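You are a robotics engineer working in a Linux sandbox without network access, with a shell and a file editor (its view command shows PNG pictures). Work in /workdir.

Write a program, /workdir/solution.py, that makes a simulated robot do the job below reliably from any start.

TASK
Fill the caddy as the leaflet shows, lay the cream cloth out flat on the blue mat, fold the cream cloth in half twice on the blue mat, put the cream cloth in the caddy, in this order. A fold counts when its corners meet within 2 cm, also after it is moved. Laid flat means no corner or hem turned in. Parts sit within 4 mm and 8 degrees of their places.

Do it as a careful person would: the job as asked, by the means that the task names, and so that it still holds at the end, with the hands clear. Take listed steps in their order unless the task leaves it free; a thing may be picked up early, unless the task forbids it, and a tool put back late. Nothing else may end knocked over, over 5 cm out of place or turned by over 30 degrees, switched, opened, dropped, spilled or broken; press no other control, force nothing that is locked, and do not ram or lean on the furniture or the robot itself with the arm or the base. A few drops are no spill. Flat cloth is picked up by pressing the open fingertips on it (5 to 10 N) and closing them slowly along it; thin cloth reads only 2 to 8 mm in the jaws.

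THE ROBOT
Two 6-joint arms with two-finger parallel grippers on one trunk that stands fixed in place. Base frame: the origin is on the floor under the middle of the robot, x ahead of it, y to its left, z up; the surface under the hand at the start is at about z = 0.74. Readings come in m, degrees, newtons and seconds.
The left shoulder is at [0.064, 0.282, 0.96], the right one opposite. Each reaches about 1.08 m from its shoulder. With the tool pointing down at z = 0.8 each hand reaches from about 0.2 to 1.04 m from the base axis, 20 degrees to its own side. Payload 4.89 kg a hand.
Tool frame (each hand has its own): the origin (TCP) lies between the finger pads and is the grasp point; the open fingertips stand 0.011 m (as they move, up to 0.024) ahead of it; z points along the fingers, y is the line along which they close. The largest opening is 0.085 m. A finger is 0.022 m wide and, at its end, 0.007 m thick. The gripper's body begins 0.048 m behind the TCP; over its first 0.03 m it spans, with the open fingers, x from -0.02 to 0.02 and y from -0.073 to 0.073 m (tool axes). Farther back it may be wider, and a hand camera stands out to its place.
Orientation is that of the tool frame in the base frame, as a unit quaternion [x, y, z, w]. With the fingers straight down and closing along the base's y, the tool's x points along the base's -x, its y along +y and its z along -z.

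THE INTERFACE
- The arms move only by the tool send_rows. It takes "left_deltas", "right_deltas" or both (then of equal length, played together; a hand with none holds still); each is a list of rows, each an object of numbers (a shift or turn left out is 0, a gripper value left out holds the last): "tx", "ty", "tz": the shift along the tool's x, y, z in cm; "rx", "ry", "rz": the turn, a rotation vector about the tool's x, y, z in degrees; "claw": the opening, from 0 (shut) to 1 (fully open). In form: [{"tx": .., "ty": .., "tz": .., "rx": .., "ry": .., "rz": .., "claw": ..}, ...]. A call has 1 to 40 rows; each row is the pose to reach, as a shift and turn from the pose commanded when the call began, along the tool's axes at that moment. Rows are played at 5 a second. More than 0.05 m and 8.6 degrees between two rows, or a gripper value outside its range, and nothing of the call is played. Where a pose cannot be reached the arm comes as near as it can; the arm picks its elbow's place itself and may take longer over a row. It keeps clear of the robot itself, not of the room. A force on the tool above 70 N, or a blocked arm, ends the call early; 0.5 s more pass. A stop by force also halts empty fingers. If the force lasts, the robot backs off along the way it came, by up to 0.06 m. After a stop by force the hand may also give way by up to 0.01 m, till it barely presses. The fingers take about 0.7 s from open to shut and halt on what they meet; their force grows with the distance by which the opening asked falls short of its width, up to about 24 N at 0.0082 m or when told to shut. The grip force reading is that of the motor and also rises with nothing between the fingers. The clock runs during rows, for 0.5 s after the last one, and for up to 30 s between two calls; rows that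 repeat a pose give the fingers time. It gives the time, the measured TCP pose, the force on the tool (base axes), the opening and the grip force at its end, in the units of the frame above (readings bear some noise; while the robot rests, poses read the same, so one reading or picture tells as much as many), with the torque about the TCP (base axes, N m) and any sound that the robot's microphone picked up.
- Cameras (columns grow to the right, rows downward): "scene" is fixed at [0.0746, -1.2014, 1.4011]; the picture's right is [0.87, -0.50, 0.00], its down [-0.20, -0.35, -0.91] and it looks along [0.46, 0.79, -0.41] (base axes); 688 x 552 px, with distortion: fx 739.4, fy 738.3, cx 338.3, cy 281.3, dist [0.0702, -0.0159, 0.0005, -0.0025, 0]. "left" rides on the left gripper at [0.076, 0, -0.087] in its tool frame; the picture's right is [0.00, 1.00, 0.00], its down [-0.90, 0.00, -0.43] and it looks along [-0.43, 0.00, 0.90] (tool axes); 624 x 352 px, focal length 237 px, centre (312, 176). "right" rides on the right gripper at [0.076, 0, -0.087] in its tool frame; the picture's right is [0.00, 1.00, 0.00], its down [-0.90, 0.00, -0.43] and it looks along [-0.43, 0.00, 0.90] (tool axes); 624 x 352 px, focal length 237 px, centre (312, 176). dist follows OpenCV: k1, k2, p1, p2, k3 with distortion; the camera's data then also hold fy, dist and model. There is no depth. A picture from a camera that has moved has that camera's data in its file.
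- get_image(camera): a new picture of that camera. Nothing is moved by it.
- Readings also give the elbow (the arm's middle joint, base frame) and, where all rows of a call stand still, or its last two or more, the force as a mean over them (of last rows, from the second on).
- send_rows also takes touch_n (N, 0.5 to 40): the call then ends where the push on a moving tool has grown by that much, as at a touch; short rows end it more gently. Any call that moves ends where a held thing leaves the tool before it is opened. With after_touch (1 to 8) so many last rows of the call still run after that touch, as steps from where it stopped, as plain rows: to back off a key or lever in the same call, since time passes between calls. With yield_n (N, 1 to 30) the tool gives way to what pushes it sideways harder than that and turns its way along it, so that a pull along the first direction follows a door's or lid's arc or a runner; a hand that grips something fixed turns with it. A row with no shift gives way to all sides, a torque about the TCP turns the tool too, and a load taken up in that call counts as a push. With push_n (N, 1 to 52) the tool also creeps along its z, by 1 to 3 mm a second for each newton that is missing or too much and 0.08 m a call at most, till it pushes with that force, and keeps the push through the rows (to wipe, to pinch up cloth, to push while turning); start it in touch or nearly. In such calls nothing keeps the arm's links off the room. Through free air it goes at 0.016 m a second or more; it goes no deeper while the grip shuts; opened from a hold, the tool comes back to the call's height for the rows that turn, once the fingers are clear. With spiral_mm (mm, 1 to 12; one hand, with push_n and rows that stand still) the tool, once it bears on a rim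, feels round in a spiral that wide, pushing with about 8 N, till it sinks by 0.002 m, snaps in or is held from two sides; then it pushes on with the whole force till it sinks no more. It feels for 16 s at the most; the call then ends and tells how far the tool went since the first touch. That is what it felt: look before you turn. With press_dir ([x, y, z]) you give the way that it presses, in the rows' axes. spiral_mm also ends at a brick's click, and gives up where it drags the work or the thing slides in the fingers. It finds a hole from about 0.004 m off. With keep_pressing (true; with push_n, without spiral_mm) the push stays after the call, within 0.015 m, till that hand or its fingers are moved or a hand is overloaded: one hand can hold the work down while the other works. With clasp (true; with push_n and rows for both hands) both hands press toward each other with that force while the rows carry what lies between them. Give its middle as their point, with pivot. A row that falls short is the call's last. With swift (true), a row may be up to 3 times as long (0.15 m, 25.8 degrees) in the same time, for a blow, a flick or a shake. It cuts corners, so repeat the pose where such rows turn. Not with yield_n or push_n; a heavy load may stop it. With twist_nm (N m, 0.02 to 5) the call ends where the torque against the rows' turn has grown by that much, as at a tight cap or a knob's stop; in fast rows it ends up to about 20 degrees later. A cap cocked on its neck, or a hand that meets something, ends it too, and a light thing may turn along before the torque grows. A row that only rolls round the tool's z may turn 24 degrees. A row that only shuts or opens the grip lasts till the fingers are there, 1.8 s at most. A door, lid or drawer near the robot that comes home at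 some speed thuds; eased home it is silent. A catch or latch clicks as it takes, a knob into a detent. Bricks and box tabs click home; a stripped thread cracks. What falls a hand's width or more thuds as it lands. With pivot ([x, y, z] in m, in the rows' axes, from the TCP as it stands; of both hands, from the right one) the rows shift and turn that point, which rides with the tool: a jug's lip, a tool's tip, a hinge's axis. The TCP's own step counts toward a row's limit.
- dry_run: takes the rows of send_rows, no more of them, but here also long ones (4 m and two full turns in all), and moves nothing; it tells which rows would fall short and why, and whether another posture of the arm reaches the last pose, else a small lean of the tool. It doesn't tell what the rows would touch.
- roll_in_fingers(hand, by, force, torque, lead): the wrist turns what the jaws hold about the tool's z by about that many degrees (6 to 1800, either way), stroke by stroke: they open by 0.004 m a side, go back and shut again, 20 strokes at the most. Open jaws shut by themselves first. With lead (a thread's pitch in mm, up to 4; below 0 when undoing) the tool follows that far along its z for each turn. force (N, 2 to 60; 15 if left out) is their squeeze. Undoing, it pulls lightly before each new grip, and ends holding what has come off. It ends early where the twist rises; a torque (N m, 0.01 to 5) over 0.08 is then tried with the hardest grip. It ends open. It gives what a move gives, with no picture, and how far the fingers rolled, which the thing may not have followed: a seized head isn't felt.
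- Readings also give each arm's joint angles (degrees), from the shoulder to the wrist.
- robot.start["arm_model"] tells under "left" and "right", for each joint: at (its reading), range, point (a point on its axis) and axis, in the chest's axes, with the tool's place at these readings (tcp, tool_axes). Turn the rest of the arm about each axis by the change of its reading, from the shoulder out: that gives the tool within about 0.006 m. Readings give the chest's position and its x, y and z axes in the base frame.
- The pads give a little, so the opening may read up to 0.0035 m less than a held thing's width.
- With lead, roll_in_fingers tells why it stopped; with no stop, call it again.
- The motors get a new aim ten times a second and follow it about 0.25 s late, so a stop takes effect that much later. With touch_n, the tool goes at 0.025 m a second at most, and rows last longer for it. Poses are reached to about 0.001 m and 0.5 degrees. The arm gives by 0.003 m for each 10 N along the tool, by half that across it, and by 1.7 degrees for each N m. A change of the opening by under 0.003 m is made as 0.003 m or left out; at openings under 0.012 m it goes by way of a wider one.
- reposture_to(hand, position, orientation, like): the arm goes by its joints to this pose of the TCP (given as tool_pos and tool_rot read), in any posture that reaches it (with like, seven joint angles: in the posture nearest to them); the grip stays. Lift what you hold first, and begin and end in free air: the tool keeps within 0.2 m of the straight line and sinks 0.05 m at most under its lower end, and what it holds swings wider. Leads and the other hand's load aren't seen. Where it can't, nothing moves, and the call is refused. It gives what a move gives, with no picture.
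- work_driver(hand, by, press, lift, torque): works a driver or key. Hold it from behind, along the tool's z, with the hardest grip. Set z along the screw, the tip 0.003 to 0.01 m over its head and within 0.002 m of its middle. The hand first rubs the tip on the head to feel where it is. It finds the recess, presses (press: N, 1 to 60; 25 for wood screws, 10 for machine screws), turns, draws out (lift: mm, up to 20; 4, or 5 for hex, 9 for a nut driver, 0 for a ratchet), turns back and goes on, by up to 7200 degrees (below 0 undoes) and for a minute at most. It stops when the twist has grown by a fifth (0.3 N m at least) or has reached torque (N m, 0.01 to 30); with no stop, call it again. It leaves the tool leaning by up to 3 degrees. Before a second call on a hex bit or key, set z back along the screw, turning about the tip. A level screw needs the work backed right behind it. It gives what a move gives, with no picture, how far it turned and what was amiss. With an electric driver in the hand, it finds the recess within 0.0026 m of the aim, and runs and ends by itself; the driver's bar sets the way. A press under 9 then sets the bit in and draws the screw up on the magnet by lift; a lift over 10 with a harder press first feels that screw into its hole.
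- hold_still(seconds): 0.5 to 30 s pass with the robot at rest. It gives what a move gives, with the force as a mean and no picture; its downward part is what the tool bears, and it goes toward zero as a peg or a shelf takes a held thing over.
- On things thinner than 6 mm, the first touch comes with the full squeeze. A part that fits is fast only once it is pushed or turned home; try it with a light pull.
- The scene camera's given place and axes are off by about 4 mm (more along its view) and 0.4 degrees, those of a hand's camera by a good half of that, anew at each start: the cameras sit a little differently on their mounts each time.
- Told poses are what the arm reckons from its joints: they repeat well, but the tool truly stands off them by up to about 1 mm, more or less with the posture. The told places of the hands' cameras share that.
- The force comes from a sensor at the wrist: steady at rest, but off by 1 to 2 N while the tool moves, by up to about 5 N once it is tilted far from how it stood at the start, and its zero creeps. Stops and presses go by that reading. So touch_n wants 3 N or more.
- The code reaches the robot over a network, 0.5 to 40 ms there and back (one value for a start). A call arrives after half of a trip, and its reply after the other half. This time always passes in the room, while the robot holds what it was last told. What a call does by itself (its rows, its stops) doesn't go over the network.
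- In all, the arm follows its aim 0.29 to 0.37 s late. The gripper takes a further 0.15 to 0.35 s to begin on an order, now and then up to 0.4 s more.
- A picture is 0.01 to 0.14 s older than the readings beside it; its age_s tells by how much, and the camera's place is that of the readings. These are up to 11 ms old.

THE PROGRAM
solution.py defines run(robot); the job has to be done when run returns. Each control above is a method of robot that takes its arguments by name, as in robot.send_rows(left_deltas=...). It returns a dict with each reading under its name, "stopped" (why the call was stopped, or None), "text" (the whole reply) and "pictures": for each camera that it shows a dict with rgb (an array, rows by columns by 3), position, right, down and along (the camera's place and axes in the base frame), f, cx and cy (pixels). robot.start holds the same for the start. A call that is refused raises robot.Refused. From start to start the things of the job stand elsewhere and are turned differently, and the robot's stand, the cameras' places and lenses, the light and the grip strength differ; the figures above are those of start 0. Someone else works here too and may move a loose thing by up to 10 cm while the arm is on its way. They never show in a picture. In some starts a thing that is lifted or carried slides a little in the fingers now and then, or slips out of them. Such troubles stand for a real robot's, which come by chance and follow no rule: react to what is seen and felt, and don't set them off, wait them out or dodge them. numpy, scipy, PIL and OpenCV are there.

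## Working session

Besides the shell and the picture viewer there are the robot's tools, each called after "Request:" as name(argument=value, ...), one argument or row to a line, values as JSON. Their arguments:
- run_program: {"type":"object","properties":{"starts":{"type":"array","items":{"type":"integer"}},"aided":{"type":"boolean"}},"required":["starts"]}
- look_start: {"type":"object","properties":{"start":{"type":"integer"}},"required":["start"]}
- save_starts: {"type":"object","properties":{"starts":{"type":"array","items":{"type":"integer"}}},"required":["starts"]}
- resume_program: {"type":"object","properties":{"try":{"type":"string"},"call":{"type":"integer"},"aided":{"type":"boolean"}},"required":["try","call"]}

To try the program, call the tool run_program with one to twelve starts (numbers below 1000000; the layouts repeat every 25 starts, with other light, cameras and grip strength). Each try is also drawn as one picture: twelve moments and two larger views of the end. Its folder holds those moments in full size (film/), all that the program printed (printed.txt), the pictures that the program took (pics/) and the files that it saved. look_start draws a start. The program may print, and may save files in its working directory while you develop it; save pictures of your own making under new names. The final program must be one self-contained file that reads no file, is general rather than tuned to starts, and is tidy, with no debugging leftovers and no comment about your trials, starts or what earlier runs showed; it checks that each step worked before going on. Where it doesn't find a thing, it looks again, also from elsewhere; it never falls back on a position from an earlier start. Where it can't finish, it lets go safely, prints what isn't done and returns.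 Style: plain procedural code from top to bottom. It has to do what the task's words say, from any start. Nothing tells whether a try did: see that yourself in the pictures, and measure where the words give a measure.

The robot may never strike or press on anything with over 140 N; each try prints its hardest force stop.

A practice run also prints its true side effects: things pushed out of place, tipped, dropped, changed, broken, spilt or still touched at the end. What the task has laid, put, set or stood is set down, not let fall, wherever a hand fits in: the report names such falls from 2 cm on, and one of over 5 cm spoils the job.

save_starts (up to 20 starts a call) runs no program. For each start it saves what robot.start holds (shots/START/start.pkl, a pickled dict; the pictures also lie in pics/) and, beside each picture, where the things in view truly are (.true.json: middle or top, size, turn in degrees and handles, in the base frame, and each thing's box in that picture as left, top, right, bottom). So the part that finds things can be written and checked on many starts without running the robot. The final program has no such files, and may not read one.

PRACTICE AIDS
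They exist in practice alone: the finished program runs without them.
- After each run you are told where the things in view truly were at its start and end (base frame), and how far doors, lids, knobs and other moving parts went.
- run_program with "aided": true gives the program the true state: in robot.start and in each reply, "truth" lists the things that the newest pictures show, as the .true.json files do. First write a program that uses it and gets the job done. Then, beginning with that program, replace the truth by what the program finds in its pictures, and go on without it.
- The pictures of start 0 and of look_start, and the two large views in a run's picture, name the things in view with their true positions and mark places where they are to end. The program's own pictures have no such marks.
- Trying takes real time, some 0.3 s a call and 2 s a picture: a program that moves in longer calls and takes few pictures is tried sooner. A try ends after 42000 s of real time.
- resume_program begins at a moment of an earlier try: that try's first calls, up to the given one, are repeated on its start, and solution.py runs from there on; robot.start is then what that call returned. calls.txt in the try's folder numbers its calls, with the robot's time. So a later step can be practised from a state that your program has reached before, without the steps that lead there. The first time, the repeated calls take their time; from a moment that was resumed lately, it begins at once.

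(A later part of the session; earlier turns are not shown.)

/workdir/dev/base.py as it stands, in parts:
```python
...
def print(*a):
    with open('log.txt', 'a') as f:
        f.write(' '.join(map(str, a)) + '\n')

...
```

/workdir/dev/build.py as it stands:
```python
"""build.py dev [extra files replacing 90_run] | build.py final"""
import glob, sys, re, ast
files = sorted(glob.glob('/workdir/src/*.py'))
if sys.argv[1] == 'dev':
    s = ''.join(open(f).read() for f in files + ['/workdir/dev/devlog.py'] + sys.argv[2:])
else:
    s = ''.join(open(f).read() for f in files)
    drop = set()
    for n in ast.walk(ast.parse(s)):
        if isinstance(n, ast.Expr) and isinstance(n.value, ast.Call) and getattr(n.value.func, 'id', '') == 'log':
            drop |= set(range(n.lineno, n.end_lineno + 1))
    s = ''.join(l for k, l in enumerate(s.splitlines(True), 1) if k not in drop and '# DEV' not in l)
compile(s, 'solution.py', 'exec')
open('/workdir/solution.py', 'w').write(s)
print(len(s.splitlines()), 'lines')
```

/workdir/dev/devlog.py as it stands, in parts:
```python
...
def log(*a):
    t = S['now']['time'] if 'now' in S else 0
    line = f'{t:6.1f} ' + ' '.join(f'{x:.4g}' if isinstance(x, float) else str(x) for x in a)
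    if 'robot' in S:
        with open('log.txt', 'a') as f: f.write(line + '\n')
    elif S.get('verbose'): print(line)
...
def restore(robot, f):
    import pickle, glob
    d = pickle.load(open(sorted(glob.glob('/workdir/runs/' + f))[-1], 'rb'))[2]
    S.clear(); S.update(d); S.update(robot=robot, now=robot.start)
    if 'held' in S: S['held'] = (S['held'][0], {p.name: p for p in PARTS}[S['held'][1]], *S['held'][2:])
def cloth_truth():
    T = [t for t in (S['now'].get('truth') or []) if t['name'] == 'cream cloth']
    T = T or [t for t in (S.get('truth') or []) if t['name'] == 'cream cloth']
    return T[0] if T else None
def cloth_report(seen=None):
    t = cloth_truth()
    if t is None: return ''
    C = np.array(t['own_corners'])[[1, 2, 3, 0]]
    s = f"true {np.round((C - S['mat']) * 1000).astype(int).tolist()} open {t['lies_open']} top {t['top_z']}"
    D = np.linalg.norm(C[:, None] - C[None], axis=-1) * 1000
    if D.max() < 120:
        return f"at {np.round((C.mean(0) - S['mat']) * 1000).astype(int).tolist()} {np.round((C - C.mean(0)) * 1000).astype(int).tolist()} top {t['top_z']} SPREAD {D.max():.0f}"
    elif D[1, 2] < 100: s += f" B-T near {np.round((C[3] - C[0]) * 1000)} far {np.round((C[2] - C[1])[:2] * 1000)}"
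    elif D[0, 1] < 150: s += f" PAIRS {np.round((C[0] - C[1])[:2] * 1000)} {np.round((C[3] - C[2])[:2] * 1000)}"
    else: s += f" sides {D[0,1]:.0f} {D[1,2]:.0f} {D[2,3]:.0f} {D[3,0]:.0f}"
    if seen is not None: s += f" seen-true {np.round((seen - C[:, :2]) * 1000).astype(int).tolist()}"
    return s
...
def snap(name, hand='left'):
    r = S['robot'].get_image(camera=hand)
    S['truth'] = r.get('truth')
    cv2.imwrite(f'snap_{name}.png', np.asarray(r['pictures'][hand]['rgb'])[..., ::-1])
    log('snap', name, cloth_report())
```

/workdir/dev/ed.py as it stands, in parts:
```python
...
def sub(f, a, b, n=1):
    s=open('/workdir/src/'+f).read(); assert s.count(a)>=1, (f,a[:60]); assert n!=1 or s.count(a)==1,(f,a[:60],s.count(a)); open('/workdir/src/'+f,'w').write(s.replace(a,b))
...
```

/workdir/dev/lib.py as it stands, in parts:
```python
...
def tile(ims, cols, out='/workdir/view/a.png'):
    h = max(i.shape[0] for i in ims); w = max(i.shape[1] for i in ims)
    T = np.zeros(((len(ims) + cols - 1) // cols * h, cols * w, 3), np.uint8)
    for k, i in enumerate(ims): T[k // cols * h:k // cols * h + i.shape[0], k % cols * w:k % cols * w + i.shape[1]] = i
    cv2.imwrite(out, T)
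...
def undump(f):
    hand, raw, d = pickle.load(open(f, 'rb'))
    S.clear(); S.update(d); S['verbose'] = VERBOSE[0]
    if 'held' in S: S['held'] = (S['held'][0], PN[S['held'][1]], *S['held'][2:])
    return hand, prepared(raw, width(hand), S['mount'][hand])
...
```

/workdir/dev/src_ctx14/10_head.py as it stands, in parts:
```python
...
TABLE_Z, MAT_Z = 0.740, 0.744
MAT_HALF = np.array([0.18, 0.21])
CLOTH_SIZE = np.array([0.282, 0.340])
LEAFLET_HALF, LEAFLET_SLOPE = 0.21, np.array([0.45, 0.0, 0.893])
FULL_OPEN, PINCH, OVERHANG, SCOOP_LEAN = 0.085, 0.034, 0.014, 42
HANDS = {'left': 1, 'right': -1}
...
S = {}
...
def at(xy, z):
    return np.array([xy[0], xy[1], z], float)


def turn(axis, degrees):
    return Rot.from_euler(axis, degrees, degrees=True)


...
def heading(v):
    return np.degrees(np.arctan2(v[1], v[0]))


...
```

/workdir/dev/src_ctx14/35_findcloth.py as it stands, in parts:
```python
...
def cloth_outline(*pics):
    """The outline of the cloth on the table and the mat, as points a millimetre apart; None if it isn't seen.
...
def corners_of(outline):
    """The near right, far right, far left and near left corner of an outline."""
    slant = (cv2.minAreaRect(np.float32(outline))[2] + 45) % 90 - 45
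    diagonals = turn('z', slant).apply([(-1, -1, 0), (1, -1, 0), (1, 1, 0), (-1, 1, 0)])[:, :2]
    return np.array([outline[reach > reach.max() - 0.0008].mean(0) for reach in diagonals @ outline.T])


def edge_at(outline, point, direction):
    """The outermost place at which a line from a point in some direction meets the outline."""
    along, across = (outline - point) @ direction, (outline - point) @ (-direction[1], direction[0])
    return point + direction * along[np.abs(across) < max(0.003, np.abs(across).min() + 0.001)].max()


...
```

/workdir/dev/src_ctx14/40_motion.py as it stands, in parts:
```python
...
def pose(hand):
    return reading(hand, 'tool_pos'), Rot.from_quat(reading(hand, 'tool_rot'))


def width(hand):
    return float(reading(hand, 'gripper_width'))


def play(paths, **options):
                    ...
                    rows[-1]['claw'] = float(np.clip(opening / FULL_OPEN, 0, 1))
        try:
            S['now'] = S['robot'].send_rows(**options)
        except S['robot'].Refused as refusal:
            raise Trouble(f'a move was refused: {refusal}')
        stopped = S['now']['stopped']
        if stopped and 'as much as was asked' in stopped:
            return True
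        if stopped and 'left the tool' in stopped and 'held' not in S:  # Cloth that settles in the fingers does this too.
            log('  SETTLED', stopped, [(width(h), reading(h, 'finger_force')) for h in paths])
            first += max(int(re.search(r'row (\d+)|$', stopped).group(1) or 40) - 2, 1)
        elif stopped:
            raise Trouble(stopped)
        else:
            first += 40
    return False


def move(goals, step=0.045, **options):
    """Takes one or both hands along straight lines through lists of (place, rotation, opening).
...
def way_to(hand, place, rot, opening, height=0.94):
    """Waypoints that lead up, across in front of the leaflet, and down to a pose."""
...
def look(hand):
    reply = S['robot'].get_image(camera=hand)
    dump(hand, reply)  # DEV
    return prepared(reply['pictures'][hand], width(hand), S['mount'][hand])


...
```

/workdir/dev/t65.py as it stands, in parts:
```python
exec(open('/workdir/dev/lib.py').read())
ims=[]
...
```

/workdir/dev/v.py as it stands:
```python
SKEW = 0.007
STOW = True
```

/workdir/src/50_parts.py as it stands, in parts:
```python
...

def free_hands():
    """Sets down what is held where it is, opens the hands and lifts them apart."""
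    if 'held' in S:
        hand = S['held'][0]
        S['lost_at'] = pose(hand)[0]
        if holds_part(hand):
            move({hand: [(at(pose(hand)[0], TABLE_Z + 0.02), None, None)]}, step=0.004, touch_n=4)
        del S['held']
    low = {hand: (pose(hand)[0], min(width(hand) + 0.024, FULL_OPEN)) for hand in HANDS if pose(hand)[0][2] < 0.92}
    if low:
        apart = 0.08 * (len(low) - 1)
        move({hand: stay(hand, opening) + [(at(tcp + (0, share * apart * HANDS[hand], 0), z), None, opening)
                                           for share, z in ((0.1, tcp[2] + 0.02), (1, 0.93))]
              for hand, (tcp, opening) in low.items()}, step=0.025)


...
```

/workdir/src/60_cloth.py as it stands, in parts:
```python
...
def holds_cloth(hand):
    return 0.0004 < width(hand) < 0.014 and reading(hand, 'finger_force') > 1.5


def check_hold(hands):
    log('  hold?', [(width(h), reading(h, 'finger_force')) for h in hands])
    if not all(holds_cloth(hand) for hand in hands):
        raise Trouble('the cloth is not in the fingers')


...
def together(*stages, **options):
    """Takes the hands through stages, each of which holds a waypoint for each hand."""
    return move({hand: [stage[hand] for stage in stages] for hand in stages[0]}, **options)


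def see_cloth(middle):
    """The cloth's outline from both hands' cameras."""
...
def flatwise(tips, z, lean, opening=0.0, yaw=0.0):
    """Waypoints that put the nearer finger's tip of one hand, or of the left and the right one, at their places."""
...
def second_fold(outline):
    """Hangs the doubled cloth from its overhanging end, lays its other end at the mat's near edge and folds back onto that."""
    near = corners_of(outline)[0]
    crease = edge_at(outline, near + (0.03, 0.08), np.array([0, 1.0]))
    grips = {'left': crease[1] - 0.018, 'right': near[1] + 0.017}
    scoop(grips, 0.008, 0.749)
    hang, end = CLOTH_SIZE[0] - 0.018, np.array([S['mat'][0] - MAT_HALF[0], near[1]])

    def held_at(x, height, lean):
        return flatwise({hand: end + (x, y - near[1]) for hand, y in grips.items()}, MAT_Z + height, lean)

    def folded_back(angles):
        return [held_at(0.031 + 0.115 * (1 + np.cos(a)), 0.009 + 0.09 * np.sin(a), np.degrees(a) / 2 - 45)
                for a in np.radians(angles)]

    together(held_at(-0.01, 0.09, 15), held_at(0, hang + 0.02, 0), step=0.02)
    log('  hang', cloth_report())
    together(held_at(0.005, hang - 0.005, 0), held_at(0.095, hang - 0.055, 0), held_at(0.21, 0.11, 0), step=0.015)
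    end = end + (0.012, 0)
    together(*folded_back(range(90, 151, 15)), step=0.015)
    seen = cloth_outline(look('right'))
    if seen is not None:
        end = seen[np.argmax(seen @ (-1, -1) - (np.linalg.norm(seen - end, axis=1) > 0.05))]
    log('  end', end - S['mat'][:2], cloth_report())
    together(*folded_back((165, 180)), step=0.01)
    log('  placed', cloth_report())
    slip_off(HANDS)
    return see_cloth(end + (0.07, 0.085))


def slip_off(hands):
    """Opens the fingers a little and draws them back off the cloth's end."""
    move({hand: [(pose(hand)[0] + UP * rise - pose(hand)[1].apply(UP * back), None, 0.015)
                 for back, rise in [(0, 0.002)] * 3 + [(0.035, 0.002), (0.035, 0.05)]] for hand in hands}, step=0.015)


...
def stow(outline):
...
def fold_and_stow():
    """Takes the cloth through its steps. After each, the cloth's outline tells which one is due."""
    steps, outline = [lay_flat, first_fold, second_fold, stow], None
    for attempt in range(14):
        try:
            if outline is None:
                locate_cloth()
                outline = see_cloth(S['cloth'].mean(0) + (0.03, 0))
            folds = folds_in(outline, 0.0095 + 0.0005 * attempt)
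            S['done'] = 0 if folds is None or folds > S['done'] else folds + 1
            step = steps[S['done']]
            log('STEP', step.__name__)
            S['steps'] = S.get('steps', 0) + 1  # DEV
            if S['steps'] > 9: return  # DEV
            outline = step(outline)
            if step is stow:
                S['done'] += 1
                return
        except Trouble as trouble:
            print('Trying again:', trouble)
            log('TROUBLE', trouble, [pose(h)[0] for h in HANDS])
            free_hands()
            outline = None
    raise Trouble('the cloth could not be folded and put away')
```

```bash
cd /workdir; cat dev/lib.py | head -60; ls runs/096_start209/ | tr '\n' ' '
```

```text
import glob, json, sys, re, os
for _f in sorted(glob.glob('/workdir/src/[0-8]*.py')) + ['/workdir/dev/devlog.py']:
    exec(compile(open(_f).read(), _f, 'exec'))
np.set_printoptions(precision=4, suppress=True, linewidth=170)
def load(f, w=0.085, mount=np.zeros(6)):
    j = json.load(open(f.replace('.png', '.json')))
    j['rgb'] = cv2.imread(f)[..., ::-1].copy()
    p = prepared(j, w, mount); p['file'] = f
    return p
def draw(p, outline, place, rot, im=None, k=2, col=(0, 255, 0)):
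    if im is None:
        im = cv2.resize((p['rgb'][..., ::-1] * (0.6 + 0.4 * p['clear'][..., None])).astype(np.uint8), None, fx=k, fy=k, interpolation=cv2.INTER_CUBIC)
    if outline is not None:
        for u in project(p, place + outline(p, place, rot).mean(1) @ rot.as_matrix().T):
            u = np.round((u + 0.5) * k - 0.5).astype(int)
            if 0 <= u[0] < im.shape[1] and 0 <= u[1] < im.shape[0]: im[u[1], u[0]] = col
    return im
def tile(ims, cols, out='/workdir/view/a.png'):
    h = max(i.shape[0] for i in ims); w = max(i.shape[1] for i in ims)
    T = np.zeros(((len(ims) + cols - 1) // cols * h, cols * w, 3), np.uint8)
    for k, i in enumerate(ims): T[k // cols * h:k // cols * h + i.shape[0], k % cols * w:k % cols * w + i.shape[1]] = i
    cv2.imwrite(out, T)
import pickle
PN = {p.name: p for p in PARTS}
def undump(f):
    hand, raw, d = pickle.load(open(f, 'rb'))
    S.clear(); S.update(d); S['verbose'] = VERBOSE[0]
    if 'held' in S: S['held'] = (S['held'][0], PN[S['held'][1]], *S['held'][2:])
    return hand, prepared(raw, width(hand), S['mount'][hand])
VERBOSE = [False]
calls.txt d001_first_found.pkl d002_first_found.pkl d003_calibrate.pkl d004_calibrate.pkl d005_calibrate.pkl d006_calibrate.pkl d007_calibrate.pkl d008_first_found.pkl d009_first_found.pkl d010_first_found.pkl d011_calibrate.pkl d012_calibrate.pkl d013_calibrate.pkl d014_first_found.pkl d015_survey.pkl d016_pick_up.pkl d017_look_at_held.pkl d018_pick_up.pkl d019_look_at_held.pkl d020_put_in_caddy.pkl d021_pick_up.pkl d022_look_at_held.pkl d023_pick_up.pkl d024_look_at_held.pkl d025_put_in_caddy.pkl d026_pick_up.pkl d027_look_at_held.pkl d028_pick_up.pkl d029_look_at_held.pkl d030_put_in_caddy.pkl d031_pick_up.pkl d032_look_at_held.pkl d033_pick_up.pkl d034_look_at_held.pkl d035_put_in_caddy.pkl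 d036_pick_up.pkl d037_look_at_held.pkl d038_pick_up.pkl d039_look_at_held.pkl d040_look_at_held.pkl d041_put_in_caddy.pkl d042_first_found.pkl d043_see_cloth.pkl d044_see_cloth.pkl d045_see_cloth.pkl d046_see_cloth.pkl d047_see_cloth.pkl d048_see_cloth.pkl d049_see_cloth.pkl d050_see_cloth.pkl d051_second_fold.pkl d052_see_cloth.pkl d053_see_cloth.pkl d054_first_found.pkl d055_take_folded.pkl d056_take_folded.pkl d057_scoop.pkl d058_take_folded.pkl d059_tow.pkl d060_stow.pkl film film.png log.txt pics printed.txt solution.py 
```

```bash
cd /workdir; cat > dev/t66.py <<'E'
exec(open('/workdir/dev/lib.py').read())
run = sys.argv[1]
ims = []
for d in sorted(glob.glob(f'/workdir/runs/{run}_start*')):
    fs = sorted(glob.glob(d + '/d*second_fold.pkl'))
    if not fs: continue
    hand, pic = undump(fs[-1])
    o = cloth_outline(pic)
    C = np.array(cloth_truth()['own_corners'])[[1, 2, 3, 0]]
    c = C[1, :2]
    near = [edge_at(o, c + (0.02, dy), np.array([-1.0, 0]))[0] - c[0] for dy in (0.01, 0.03, 0.05, 0.07, 0.09, 0.11, 0.13, 0.15)]
    side = [edge_at(o, c + (dx, 0.02), np.array([0, -1.0]))[1] - c[1] for dx in (0.01, 0.03, 0.05, 0.07, 0.09, 0.11)]
    print(d[-3:], 'lat', round((c[1] - C[0, 1]) * 1000), 'near', np.round(np.array(near) * 1000).astype(int), 'side', np.round(np.array(side) * 1000).astype(int))
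    ims.append(pic['rgb'][..., ::-1])
tile(ims[:12], 3)
E
python3 dev/t66.py 096
```

```text
200 lat 3 near [  0  -1   8 134 147 155 155 155] side [-1 -2 -3 -5 -7 -9]
201 lat 8 near [ -4  -5 113 127 140 147 147 147] side [ 0  0 -2 -4 -7 -9]
202 lat -1 near [ -3  -4  17 126 139 151 151 151] side [ 1  0  0 -1 -4 -6]
203 lat 7 near [ -1  -2 121 134 147 153 153 153] side [  0   0   0  -1  -6 -11]
204 lat 13 near [ -1  -2 122 136 149 149 149 149] side [ -2  -3  -5  -7 -10 -13]
206 lat 6 near [ -2  -2 118 132 145 154 154 154] side [ 0 -1 -2 -4 -7 -9]
208 lat 10 near [  2   3 118 131 144 154 154 154] side [  0  -1  -3  -5  -8 -11]
209 lat 15 near [  1   2 122 135 148 150 150 150] side [ -1  -2  -4  -7 -10 -13]
211 lat 8 near [ -2  -2 114 127 141 147 147 147] side [  0  -1  -3  -5  -7 -10]
212 lat 9 near [  1   0 122 136 149 154 154 154] side [  0  -1  -3  -5  -8 -10]
217 lat 11 near [  2   3 128 142 155 160 160 160] side [ -1  -2  -5  -7 -10 -13]
218 lat 5 near [ -4  -5 113 126 140 147 147 147] side [ 0  0 -1 -4 -7 -9]
```

View /workdir/view/a.png

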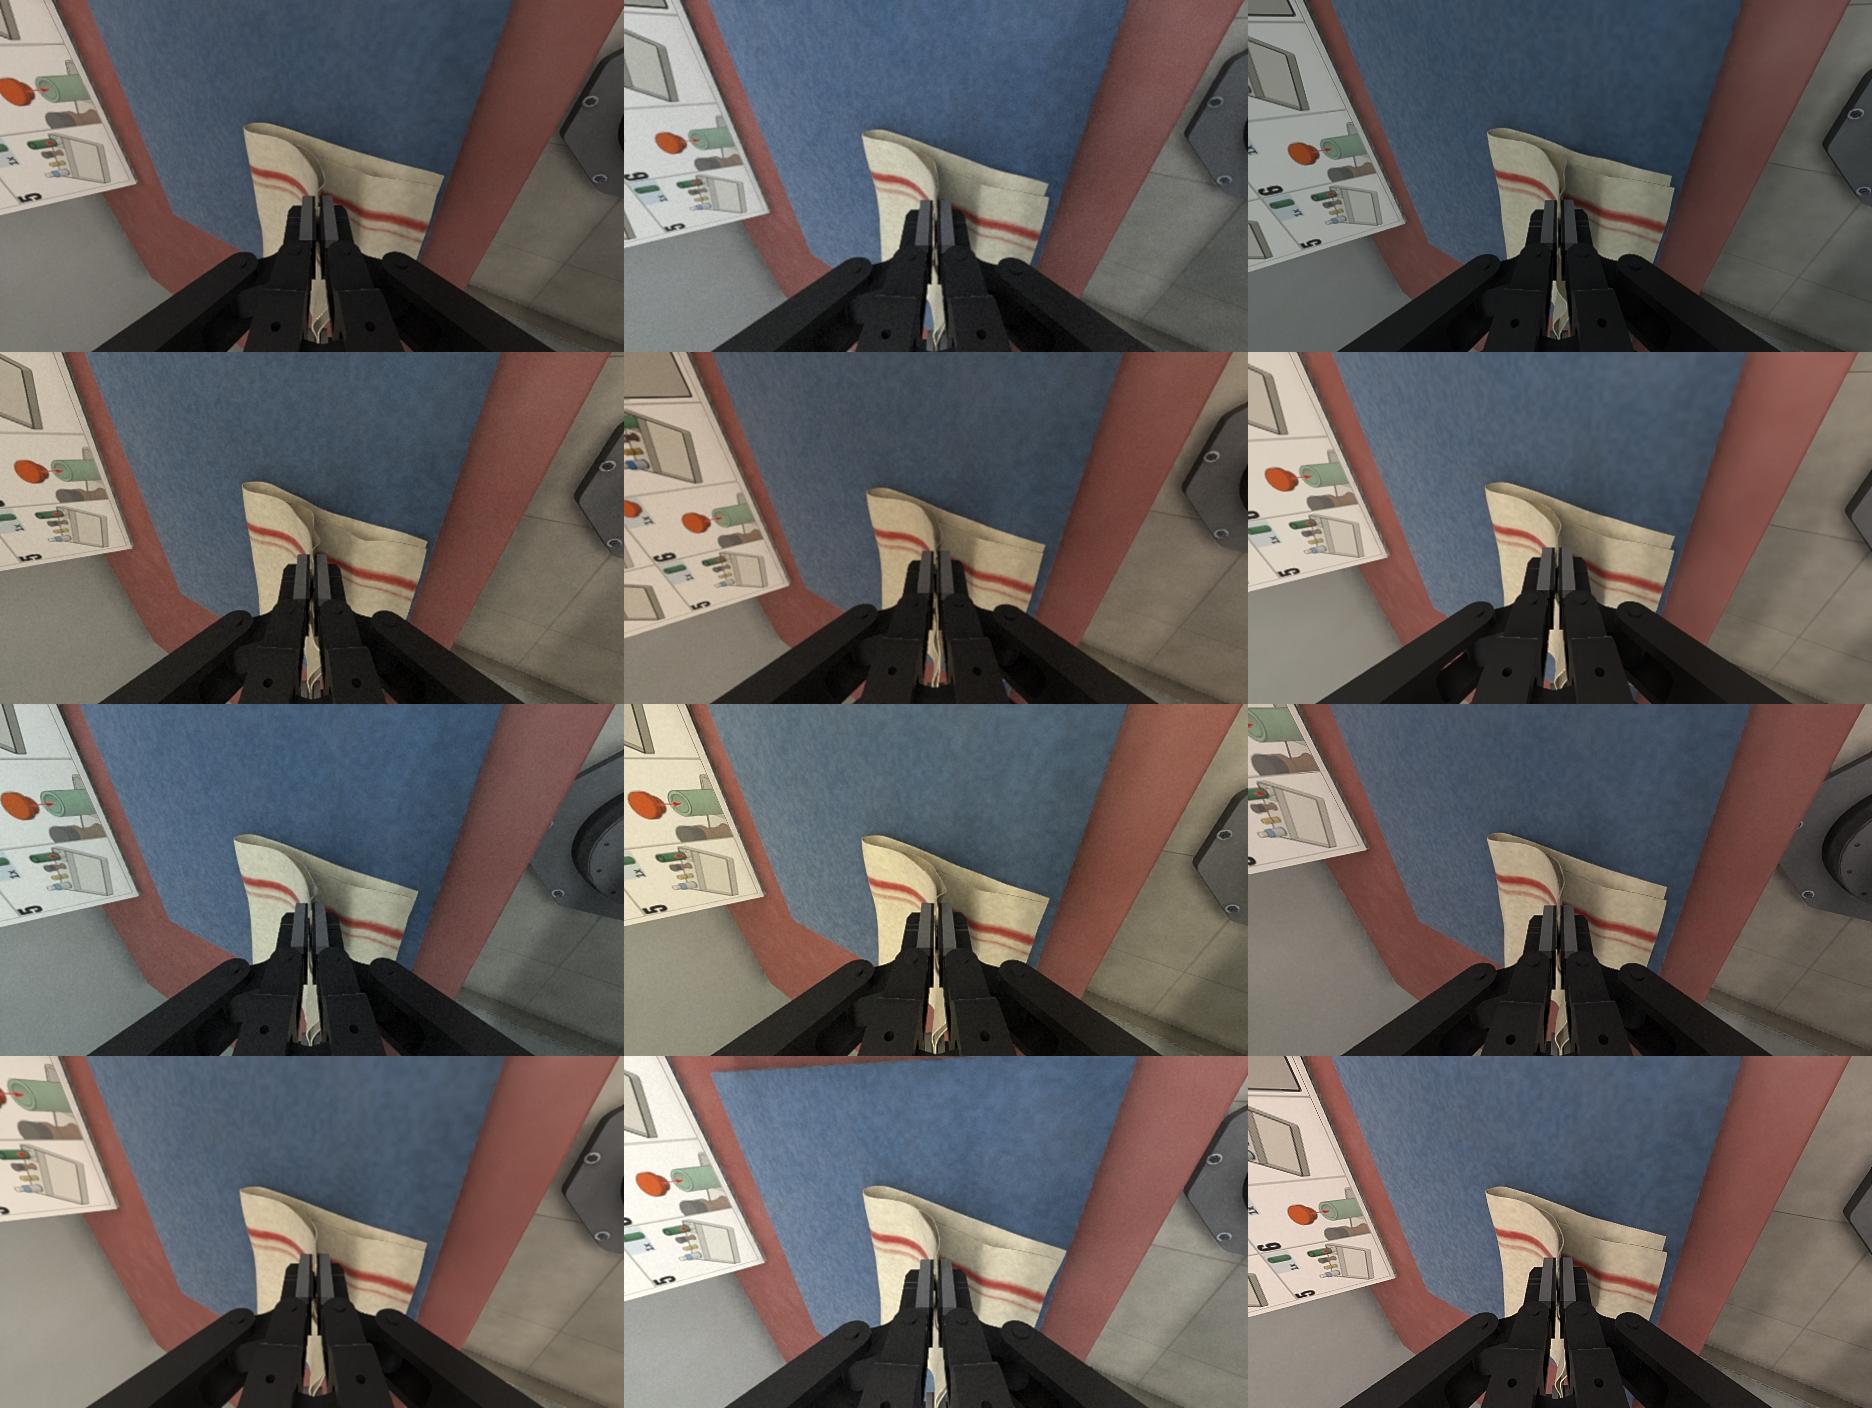

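```bash
cd /workdir; cat > dev/s7.py <<'E'
def run(robot):
    import glob
    s = int(os.getcwd().split('start')[-1])
    n = int(os.getcwd().split('/')[-1][:3])
    GAIN, OFF, PER = VARIANTS[n]
    restore(robot, sorted(glob.glob(f'/workdir/runs/096_start{s}/d*see_cloth.pkl'))[-3][14:])
    outline = S['cloth']
    near = corners_of(outline)[0]
    crease = edge_at(outline, near + (0.03, 0.08), np.array([0, 1.0]))
    grips = {'left': crease[1] - 0.018, 'right': near[1] + 0.017}
    hang, end = CLOTH_SIZE[0] - 0.018, np.array([S['mat'][0] - MAT_HALF[0], near[1]])

    def held_at(x, height, lean):
        slant = -GAIN * np.degrees((end[1] - near[1]) / CLOTH_SIZE[0])
        x += PER * (end[1] - near[1])
        return flatwise({hand: end + turn('z', slant).apply((x, y - near[1], 0))[:2] for hand, y in grips.items()}, MAT_Z + height, lean, 0, slant)

    def folded_back(angles):
        return [held_at(OFF + 0.115 * (1 + np.cos(a)), 0.009 + 0.09 * np.sin(a), np.degrees(a) / 2 - 45)
                for a in np.radians(angles)]

    together(held_at(-0.01, 0.09, 15), held_at(0, hang + 0.02, 0), step=0.02)
    snap('00r', 'right')
    together(held_at(0.005, hang - 0.005, 0), held_at(0.095, hang - 0.055, 0), held_at(0.21, 0.11, 0), step=0.015)
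    end = end + (0.012, 0)
    together(*folded_back(range(90, 151, 15)), step=0.015)
    seen = cloth_outline(look('right'))
    if seen is not None:
        end = seen[np.argmax(seen @ (-1, -1) - (np.linalg.norm(seen - end, axis=1) > 0.05))]
    log('  end', end - S['mat'][:2], end[1] - near[1], cloth_report())
    together(*folded_back((165, 180)), step=0.01)
    snap('03r', 'right')
    slip_off(HANDS)
    outline = see_cloth(end + (0.07, 0.085))
    stow(outline)
E
echo "VARIANTS = {98: (1, 0.031, 0), 99: (2, 0.031, 0)}" > dev/v.py; python3 dev/build.py dev dev/s7.py dev/v.py
```

```text
1659 lines
```

Request:
resume_program(
  try="096_start212",
  call=287,
  aided=true,
)

```text
start 212: the program ran to its end; ended at 561 s after 35 calls; force stops 0; side effects: none; picture: runs/098_start212/film.png
truly, at the start (base frame, m): blue starch bottle middle [0.741, 0.278, 0.803], turned -4.0 degrees; yellow stain stick middle [0.724, 0.197, 0.786], turned -21.0 degrees; round clothes brush middle [0.916, 0.401, 0.793], turned -78.0 degrees; green lint roll middle [0.827, 0.376, 0.79], turned -71.0 degrees; cream cloth middle [0.569, 0.336, 0.741], its own corners [[0.445, 0.515, 0.716], [0.442, 0.177, 0.707], [0.702, 0.164, 0.741], [0.695, 0.502, 0.741]], 94% lying open; blue mat top [0.675, -0.055, 0.744], turned -90.0 degrees; caddy top [0.623, -0.425, 0.744], turned -90.0 degrees
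truly, at the end (base frame, m): blue starch bottle middle [0.769, -0.332, 0.808], turned 41.0 degrees; yellow stain stick middle [0.769, -0.39, 0.791], turned 24.0 degrees; round clothes brush middle [0.768, -0.452, 0.798], turned -33.0 degrees; green lint roll middle [0.772, -0.516, 0.795], turned -20.0 degrees; orange stopper middle [0.771, -0.516, 0.843], turned 26.0 degrees; cream cloth middle [0.629, -0.434, 0.753], its own corners [[0.664, -0.406, 0.747], [0.669, -0.432, 0.747], [0.63, -0.494, 0.745], [0.623, -0.507, 0.746]], 24% lying open; blue mat top [0.675, -0.055, 0.744], turned -90.0 degrees; caddy top [0.623, -0.425, 0.744], turned -90.0 degrees; caddy middle [0.66, -0.425, 0.772], turned -90.0 degrees; leaflet middle [1.009, -0.211, 0.873], turned -101.0 degrees
```

```bash
cd /workdir; cat runs/098_start212/log.txt | cut -c1-260; cat runs/096_start212/printed.txt; grep -E "TROUBLE|SETTLED" runs/096_start212/log.txt | cut -c1-200
```

```text
 475.9   SETTLED stopped in row 7 (right hand): the held thing left the tool; the commanded pose is now the measured one [(0.0016, array(26.8)), (0.0, array(21.5))]
 479.1 snap 00r true [[-252, 141, 169], [-118, 108, 1], [-129, 100, 0], [-261, 145, 168]] open 0.12 top 1.044 B-T near [-9.  4. -1.] far [-11.  -8.]
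 487.3   end [-0.168  -0.1595] 0 at [-90, 123, 1] [[31, 9, 1], [-26, -18, 0], [-41, -25, -1], [36, 33, 1]] top 0.819 SPREAD 97
 489.3 snap 03r at [-90, 121, 2] [[32, 11, 0], [-28, -18, -1], [-44, -24, -1], [40, 32, 0]] top 0.787 SPREAD 101
 496.1   cloth 0.02076 at [-91, 121, 1] [[32, 11, 1], [-28, -19, 0], [-44, -24, -1], [40, 32, 1]] top 0.786 SPREAD 102
 509.3   pushed 0.0795 [ 1.4 -0.1 -0.2] at [-149, 119, 2] [[26, 13, 0], [-25, -21, -1], [-37, -24, -5], [35, 33, 5]] top 0.785 SPREAD 92
 515.4   overhang 0.009 at [-149, 119, 1] [[27, 13, 1], [-25, -21, 0], [-37, -24, -4], [36, 32, 3]] top 0.784 SPREAD 93
 524.9   pushed 0.091 [ 1.7 -0.6 -0.5] at [-163, 119, 2] [[27, 13, 0], [-25, -22, -3], [-37, -24, -2], [36, 34, 6]] top 0.785 SPREAD 94
 530.9   overhang 0.022 at [-162, 119, 1] [[26, 13, 1], [-26, -22, -2], [-38, -24, -1], [37, 32, 4]] top 0.783 SPREAD 94
 543.0   scooped at [-171, 114, 1] [[29, 14, 2], [-32, -25, -5], [-39, -25, 0], [41, 35, 3]] top 0.781 SPREAD 100
 543.0   hold? [(0.0032, array(26.8))]
 545.4   turned [-0.0935  0.4123  0.0074] at [-137, 80, 3] [[8, 30, -1], [-5, -36, -2], [-2, -46, 2], [-2, 53, 0]] top 0.786 SPREAD 98
 553.8   laid 0.0032 at [-29, -404, 4] [[22, 26, -1], [-19, -34, -1], [-19, -43, 3], [17, 52, -1]] top 0.784 SPREAD 103
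 553.8   hold? [(0.0032, array(26.9))]
 561.0   END at [-30, -406, 2] [[23, 28, 1], [-16, -34, -1], [-23, -47, 0], [18, 54, 1]] top 0.784 SPREAD 109
 561.0   in bin 0.4422 0
Trying again: the stopper was not found
Trying again: the stopper was not found
Done.
 275.4 TROUBLE the stopper was not found [array([0.6557, 0.2755, 1.0205]), array([ 0.7355, -0.554 ,  1.0394])]
 317.3 TROUBLE the stopper was not found [array([0.6551, 0.2771, 1.0205]), array([ 0.7363, -0.5542,  1.0411])]
```

```bash
cd /workdir; sed -i 's/d\*see_cloth.pkl.))\[-3\]/d*second_fold.pkl'"'"'))[-1]/' dev/s7.py; grep -n restore dev/s7.py; echo "VARIANTS = {99: (1, 0.031, 0), 100: (2, 0.031, 0)}" > dev/v.py; python3 dev/build.py dev dev/s7.py dev/v.py
```

```text
6:    restore(robot, sorted(glob.glob(f'/workdir/runs/096_start{s}/d*second_fold.pkl'))[-1][14:])
1659 lines
```

Request:
resume_program(
  try="096_start212",
  call=287,
  aided=true,
)

```text
start 212: the program ran to its end; ended at 544 s after 28 calls; force stops 0; side effects: none; picture: runs/099_start212/film.png
truly, at the start (base frame, m): blue starch bottle middle [0.741, 0.278, 0.803], turned -4.0 degrees; yellow stain stick middle [0.724, 0.197, 0.786], turned -21.0 degrees; round clothes brush middle [0.916, 0.401, 0.793], turned -78.0 degrees; green lint roll middle [0.827, 0.376, 0.79], turned -71.0 degrees; cream cloth middle [0.569, 0.336, 0.741], its own corners [[0.445, 0.515, 0.716], [0.442, 0.177, 0.707], [0.702, 0.164, 0.741], [0.695, 0.502, 0.741]], 94% lying open; blue mat top [0.675, -0.055, 0.744], turned -90.0 degrees; caddy top [0.623, -0.425, 0.744], turned -90.0 degrees
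truly, at the end (base frame, m): blue starch bottle middle [0.769, -0.332, 0.808], turned 41.0 degrees; yellow stain stick middle [0.769, -0.39, 0.791], turned 24.0 degrees; round clothes brush middle [0.768, -0.452, 0.798], turned -33.0 degrees; green lint roll middle [0.772, -0.516, 0.795], turned -20.0 degrees; orange stopper middle [0.771, -0.516, 0.843], turned 26.0 degrees; cream cloth middle [0.627, -0.422, 0.749], its own corners [[0.609, -0.526, 0.75], [0.617, -0.52, 0.75], [0.61, -0.523, 0.746], [0.605, -0.521, 0.749]], 27% lying open; blue mat top [0.675, -0.055, 0.744], turned -90.0 degrees; caddy top [0.623, -0.425, 0.744], turned -90.0 degrees; caddy middle [0.66, -0.425, 0.772], turned -90.0 degrees; leaflet middle [1.009, -0.211, 0.873], turned -101.0 degrees
```

Request:
resume_program(
  try="096_start212",
  call=287,
  aided=true,
)

```text
start 212: the program ran to its end; ended at 559 s after 34 calls; force stops 0; side effects: none; picture: runs/100_start212/film.png
truly, at the start (base frame, m): blue starch bottle middle [0.741, 0.278, 0.803], turned -4.0 degrees; yellow stain stick middle [0.724, 0.197, 0.786], turned -21.0 degrees; round clothes brush middle [0.916, 0.401, 0.793], turned -78.0 degrees; green lint roll middle [0.827, 0.376, 0.79], turned -71.0 degrees; cream cloth middle [0.569, 0.336, 0.741], its own corners [[0.445, 0.515, 0.716], [0.442, 0.177, 0.707], [0.702, 0.164, 0.741], [0.695, 0.502, 0.741]], 94% lying open; blue mat top [0.675, -0.055, 0.744], turned -90.0 degrees; caddy top [0.623, -0.425, 0.744], turned -90.0 degrees
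truly, at the end (base frame, m): blue starch bottle middle [0.769, -0.332, 0.808], turned 41.0 degrees; yellow stain stick middle [0.769, -0.39, 0.791], turned 24.0 degrees; round clothes brush middle [0.768, -0.452, 0.798], turned -33.0 degrees; green lint roll middle [0.772, -0.516, 0.795], turned -20.0 degrees; orange stopper middle [0.771, -0.516, 0.843], turned 26.0 degrees; cream cloth middle [0.63, -0.419, 0.749], its own corners [[0.617, -0.526, 0.746], [0.625, -0.52, 0.748], [0.615, -0.518, 0.746], [0.612, -0.52, 0.746]], 27% lying open; blue mat top [0.675, -0.055, 0.744], turned -90.0 degrees; caddy top [0.623, -0.425, 0.744], turned -90.0 degrees; caddy middle [0.66, -0.425, 0.772], turned -90.0 degrees; leaflet middle [1.009, -0.211, 0.873], turned -101.0 degrees
```

```bash
cd /workdir; for r in 099 100; do cat runs/${r}_start212/log.txt | cut -c1-200; echo; done
```

```text
 477.9 snap 00r true [[-180, -25, 300], [-174, -15, 20], [-175, -10, 26], [-180, -30, 304]] open 0.06 top 1.048 B-T near [ 0. -5.  4.] far [-1.  5.]
 486.1   end [-0.171 -0.016] 0.014 at [-151, -21, 36] [[21, -4, 33], [-20, 4, -35], [-20, 9, -34], [19, -9, 35]] top 0.815 SPREAD 81
 488.3 snap 03r at [-163, -14, 12] [[10, 3, 9], [-8, -2, -11], [-8, 3, -10], [7, -2, 10]] top 0.773 SPREAD 27
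 495.1   cloth 0.02443 at [-170, -14, 2] [[7, 1, 2], [-1, -3, -1], [-4, 3, 0], [-1, -2, 0]] top 0.772 SPREAD 11
 508.1   pushed 0.066 [ 1.4 -0.3 -0.7] at [-234, -9, -7] [[5, 1, 4], [-1, -3, -1], [-3, 3, -2], [-2, -2, -1]] top 0.779 SPREAD 10
 514.1   overhang 0.022 at [-234, -9, -7] [[6, 2, 5], [-1, -3, -1], [-3, 4, -2], [-2, -3, -1]] top 0.769 SPREAD 12
 526.2   scooped at [-227, -8, 21] [[4, 0, -2], [-1, -2, -2], [-2, 4, 1], [-2, -2, 2]] top 0.768 SPREAD 7
 526.2   hold? [(0.004, array(27.))]
 528.6   turned [-0.0937  0.3254  0.0087] at [-146, -69, 27] [[2, 3, -2], [1, -2, -1], [-3, 2, 1], [1, -3, 3]] top 0.774 SPREAD 7
 536.2   laid 0.0032 at [-59, -461, 28] [[3, 2, -3], [1, -2, -2], [-2, 2, 1], [0, -2, 2]] top 0.775 SPREAD 7
 536.2   hold? [(0.0032, array(27.1))]
 543.6   END at [-66, -468, 5] [[7, 2, 1], [0, -1, -3], [-5, 1, 0], [-1, -4, 1]] top 0.765 SPREAD 12
 543.6   in bin 0.4833 0

 477.9 snap 00r true [[-180, -25, 300], [-174, -15, 20], [-175, -10, 26], [-180, -30, 304]] open 0.06 top 1.048 B-T near [ 0. -5.  4.] far [-1.  5.]
 486.1   end [-0.171 -0.016] 0.014 at [-151, -21, 36] [[21, -4, 33], [-20, 4, -35], [-20, 9, -34], [19, -9, 35]] top 0.815 SPREAD 81
 488.3 snap 03r at [-163, -15, 12] [[11, 2, 9], [-9, -2, -11], [-8, 3, -10], [8, -3, 10]] top 0.776 SPREAD 29
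 495.1   cloth 0.025 at [-169, -15, 2] [[10, 1, 2], [-4, -2, -1], [-7, 4, 0], [-1, -2, 0]] top 0.768 SPREAD 17
 508.1   pushed 0.0655 [ 1.3 -0.3 -0.7] at [-203, -13, -1] [[7, 1, 3], [-1, -2, -2], [-5, 4, -2], [-2, -3, -1]] top 0.779 SPREAD 13
 514.1   overhang -0.007 at [-203, -13, -1] [[7, 0, 4], [-1, -2, -2], [-5, 4, -2], [-1, -3, -1]] top 0.774 SPREAD 14
 523.7   pushed 0.093 [ 1.3  0.3 -0.5] at [-231, -14, -5] [[7, 0, 3], [-1, -2, -2], [-5, 4, -2], [-2, -3, 0]] top 0.779 SPREAD 13
 529.7   overhang 0.02 at [-231, -14, -5] [[7, 0, 4], [-1, -2, -2], [-5, 4, -2], [-2, -3, 0]] top 0.776 SPREAD 13
 541.8   scooped at [-225, -12, 18] [[4, 0, -2], [0, -2, -2], [-2, 4, 2], [-1, -3, 3]] top 0.773 SPREAD 8
 541.8   hold? [(0.0036, array(27.4))]
 544.2   turned [-0.0931  0.3215  0.0078] at [-142, -72, 23] [[3, 1, -3], [2, 0, -4], [-5, 2, 2], [1, -4, 3]] top 0.771 SPREAD 9
 551.8   laid 0.0032 at [-54, -461, 26] [[3, 0, -2], [2, 0, -4], [-4, 3, 2], [0, -4, 3]] top 0.774 SPREAD 9
 551.8   hold? [(0.0032, array(26.3))]
 559.1   END at [-59, -467, 3] [[8, 1, 1], [-2, 3, -1], [-5, 1, -1], [0, -5, -1]] top 0.769 SPREAD 13
 559.1   in bin 0.4722 0
```

```bash
cd /workdir; grep -h -B2 -A3 -E "short" runs/096*/log.txt runs/08[89]*/log.txt | cut -c1-330 | head -40; grep -H TROUBLE runs/096*/log.txt | cut -c1-200; cat runs/090*/printed.txt | sort | uniq -c
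```

```text
 521.4   hang [(0.0014, array(36.7)), (0.0022, array(38.))] true [[-230, -129, 12], [39, -128, 10], [40, -126, 12], [-239, -122, 8]] open 0.09 top 0.924 B-T near [-9.  7. -4.] far [1. 2.]
 526.0   laid true [[-228, -73, -6], [52, -69, 1], [45, -66, 1], [-234, -76, -12]] open 0.52 top 0.768 B-T near [-6. -3. -6.] far [-7.  3.]
 527.8 short left [ 0.0002 -0.008  -0.0098] left_joint angles: [11.8, 32.2, 0.0, 114.1, 153.1, 60.7, 13.8] left hand out of reach, approached as far as the arm can: row 5 (row 5: the arm would meet the other arm; short by 0.012 m and 0.0 degrees) right_joint angles: [33.5, 71.8, 0.0, 32.0, 104.7, 125.1, 28.1] right hand out of r
 527.8 TROUBLE the left hand fell short of its goal [array([0.5651, 0.0567, 0.7959]), array([0.8024, 0.0657, 0.8023])]
 539.0   cloth 0.04345 true [[-228, -74, -6], [52, -69, 1], [45, -67, 1], [-233, -77, -13]] open 0.53 top 0.758 B-T near [-5. -3. -7.] far [-7.  2.] seen-true [[19, -1], [-1, 0], [9, 167], [24, 171]]
 539.0   size [179. 265.] 0.916
 539.0   lacks [ 21  22  22  23  23  22  21  19  17  21  18 173 174 173 172 172 172 174 176 171 171 171]
runs/096_start200/log.txt: 150.0 TROUBLE stopped in row 8 (left hand): the held thing left the tool; the commanded pose is now the measured one [array([0.8266, 0.2745, 0.8951]), array([ 0.6004, -0.463
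runs/096_start201/log.txt: 250.3 TROUBLE the stopper is not in the fingers [array([0.8495, 0.3601, 0.7766]), array([ 0.7695, -0.4851,  0.9202])]
runs/096_start203/log.txt: 355.6 TROUBLE there is no room for the hands at the cloth [array([0.7251, 0.0452, 0.9408]), array([ 0.7243, -0.154 ,  0.9419])]
runs/096_start203/log.txt: 363.8 TROUBLE there is no room for the hands at the cloth [array([0.7185, 0.0167, 0.9421]), array([ 0.7193, -0.1835,  0.9411])]
runs/096_start203/log.txt: 371.8 TROUBLE there is no room for the hands at the cloth [array([0.719 , 0.015 , 0.9408]), array([ 0.7172, -0.1851,  0.9411])]
runs/096_start203/log.txt: 379.9 TROUBLE there is no room for the hands at the cloth [array([0.7188, 0.0166, 0.9419]), array([ 0.7187, -0.1834,  0.9408])]
runs/096_start204/log.txt: 112.0 TROUBLE stopped in row 12 (left hand): the held thing left the tool; the commanded pose is now the measured one [array([0.796 , 0.2835, 0.9342]), array([ 0.5997, -0.41
runs/096_start206/log.txt:  63.8 TROUBLE stopped in row 15 (left hand): the held thing left the tool; the commanded pose is now the measured one [array([0.8518, 0.0898, 0.9459]), array([ 0.5994, -0.41
runs/096_start206/log.txt:  81.0 TROUBLE stopped in row 10 (left hand): the held thing left the tool; the commanded pose is now the measured one [array([ 0.778 , -0.0298,  0.8478]), array([ 0.5994, -0
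runs/096_start206/log.txt: 280.3 TROUBLE the clothes brush does not go in [array([0.6001, 0.3458, 0.9797]), array([ 0.7754, -0.0355,  0.8999])]
runs/096_start206/log.txt: 379.6 TROUBLE the cloth lay on the stopper [array([0.7552, 0.2743, 1.0204]), array([ 0.8721, -0.5355,  0.9209])]
runs/096_start206/log.txt: 527.8 TROUBLE the left hand fell short of its goal [array([0.5651, 0.0567, 0.7959]), array([0.8024, 0.0657, 0.8023])]
runs/096_start208/log.txt: 151.9 TROUBLE stopped in row 20 (left hand): the held thing left the tool; the commanded pose is now the measured one [array([ 0.6294, -0.1332,  0.8473]), array([ 0.6005, -0
runs/096_start212/log.txt: 275.4 TROUBLE the stopper was not found [array([0.6557, 0.2755, 1.0205]), array([ 0.7355, -0.554 ,  1.0394])]
runs/096_start212/log.txt: 317.3 TROUBLE the stopper was not found [array([0.6551, 0.2771, 1.0205]), array([ 0.7363, -0.5542,  1.0411])]
     12 Done.
      2 Trying again: stopped in row 10 (right hand): the held thing left the tool; the commanded pose is now the measured one
      1 Trying again: stopped in row 15 (right hand): the held thing left the tool; the commanded pose is now the measured one
      1 Trying again: stopped in row 25 (left hand): the held thing left the tool; the commanded pose is now the measured one
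      2 Trying again: stopped in row 6 (right hand): the held thing left the tool; the commanded pose is now the measured one
      1 Trying again: stopped in row 9 (right hand): the held thing left the tool; the commanded pose is now the measured one
      1 Trying again: the cloth lay on the stopper
      1 Trying again: the stopper is not in the fingers
     14 Trying again: there is no room for the hands at the cloth
```

```bash
cd /workdir; cp -r src dev/src_ctx15; cat > /tmp/e.py <<'E'
exec(open('/workdir/dev/ed.py').read())
sub('40_motion.py', """        if stopped and 'left the tool' in stopped and 'held' not in S:  # Cloth that settles in the fingers does this too.
            log(""", """        if stopped and 'left the tool' in stopped and 'held' not in S and min(map(width, paths)) > THINNEST:
            # The cloth has only settled in the fingers.
            log(""")
sub('10_head.py', "FULL_OPEN, PINCH, OVERHANG, SCOOP_LEAN = 0.085, 0.034, 0.014, 42", "FULL_OPEN, PINCH, THINNEST, OVERHANG, SCOOP_LEAN = 0.085, 0.034, 0.0004, 0.014, 42")
sub('60_cloth.py', "    return 0.0004 < width(hand) < 0.014", "    return THINNEST < width(hand) < 0.014")
sub('60_cloth.py', """def check_hold(hands):
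""", """def check_hold(hands):
    \"\"\"Makes sure that the hands hold the cloth, and notes where they have it.\"\"\"
    S['taken'] = {hand: pose(hand) for hand in hands}
""")
sub('60_cloth.py', """            free_hands()
            outline = None
""", """            free_hands()
            outline = None
""")
sub('60_cloth.py', """    for attempt in range(14):
        try:
""", """    for attempt in range(14):
        S['taken'] = {}
        try:
""")
sub('50_parts.py', '''    """Sets down what is held where it is, opens the hands and lifts them apart."""
''', '''    """Sets a held part down where it is and cloth where it was taken, opens the hands and lifts them apart."""
    back = {hand: way_to(hand, *grip, 0, 0.82) for hand, grip in S.pop('taken', {}).items() if holds_cloth(hand)}
    if back:
        move(back, step=0.02)
''')
sub('60_cloth.py', """    hang, end = CLOTH_SIZE[0] - 0.018, np.array([S['mat'][0] - MAT_HALF[0], near[1]])

    def held_at(x, height, lean):
        return flatwise({hand: end + (x, y - near[1]) for hand, y in grips.items()}, MAT_Z + height, lean)

    def folded_back(angles):
        return [held_at(0.031 + 0.115 * (1 + np.cos(a)), 0.009 + 0.09 * np.sin(a), np.degrees(a) / 2 - 45)
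                for a in np.radians(angles)]
""", """    hang, end = CLOTH_SIZE[0] - 0.018, np.array([S['mat'][0] - MAT_HALF[0], near[1]])

    def held_at(x, height, lean, slant=0.0):
        tips = {hand: at(end, 0) + turn('z', slant).apply((x, y - near[1], 0)) for hand, y in grips.items()}
        return flatwise(tips, MAT_Z + height, lean, 0, slant)

    def folded_back(angles, slant=0.0):
        return [held_at(0.029 + 0.115 * (1 + np.cos(a)), 0.009 + 0.09 * np.sin(a), np.degrees(a) / 2 - 45, slant)
                for a in np.radians(angles)]
""")
sub('60_cloth.py', """    log('  end', end - S['mat'][:2], cloth_report())
    together(*folded_back((165, 180)), step=0.01)
""", """    slant = np.clip(heading((0.2, near[1] + 0.004 - end[1])), -6, 6)  # The lower half seldom lies quite square.
    log('  end', end - S['mat'][:2], slant, cloth_report())
    together(*folded_back((165, 180), slant), step=0.01)
""")
E
python3 /tmp/e.py && grep -n "slant\|taken\|THINNEST" src/*.py && python3 dev/build.py dev
```

```text
src/10_head.py:17:FULL_OPEN, PINCH, THINNEST, OVERHANG, SCOOP_LEAN = 0.085, 0.034, 0.0004, 0.014, 42
src/35_findcloth.py:33:    slant = (cv2.minAreaRect(np.float32(outline))[2] + 45) % 90 - 45
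src/35_findcloth.py:34:    diagonals = turn('z', slant).apply([(-1, -1, 0), (1, -1, 0), (1, 1, 0), (-1, 1, 0)])[:, :2]
src/40_motion.py:38:        if stopped and 'left the tool' in stopped and 'held' not in S and min(map(width, paths)) > THINNEST:
src/50_parts.py:330:    """Sets a held part down where it is and cloth where it was taken, opens the hands and lifts them apart."""
src/50_parts.py:331:    back = {hand: way_to(hand, *grip, 0, 0.82) for hand, grip in S.pop('taken', {}).items() if holds_cloth(hand)}
src/60_cloth.py:43:    return THINNEST < width(hand) < 0.014 and reading(hand, 'finger_force') > 1.5
src/60_cloth.py:48:    S['taken'] = {hand: pose(hand) for hand in hands}
src/60_cloth.py:246:    def held_at(x, height, lean, slant=0.0):
src/60_cloth.py:247:        tips = {hand: at(end, 0) + turn('z', slant).apply((x, y - near[1], 0)) for hand, y in grips.items()}
src/60_cloth.py:248:        return flatwise(tips, MAT_Z + height, lean, 0, slant)
src/60_cloth.py:250:    def folded_back(angles, slant=0.0):
src/60_cloth.py:251:        return [held_at(0.029 + 0.115 * (1 + np.cos(a)), 0.009 + 0.09 * np.sin(a), np.degrees(a) / 2 - 45, slant)
src/60_cloth.py:262:    slant = np.clip(heading((0.2, near[1] + 0.004 - end[1])), -6, 6)  # The lower half seldom lies quite square.
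src/60_cloth.py:263:    log('  end', end - S['mat'][:2], slant, cloth_report())
src/60_cloth.py:264:    together(*folded_back((165, 180), slant), step=0.01)
src/60_cloth.py:312:    raise Trouble("the folded cloth could not be taken at the table's edge")
src/60_cloth.py:359:        S['taken'] = {}
1632 lines
```

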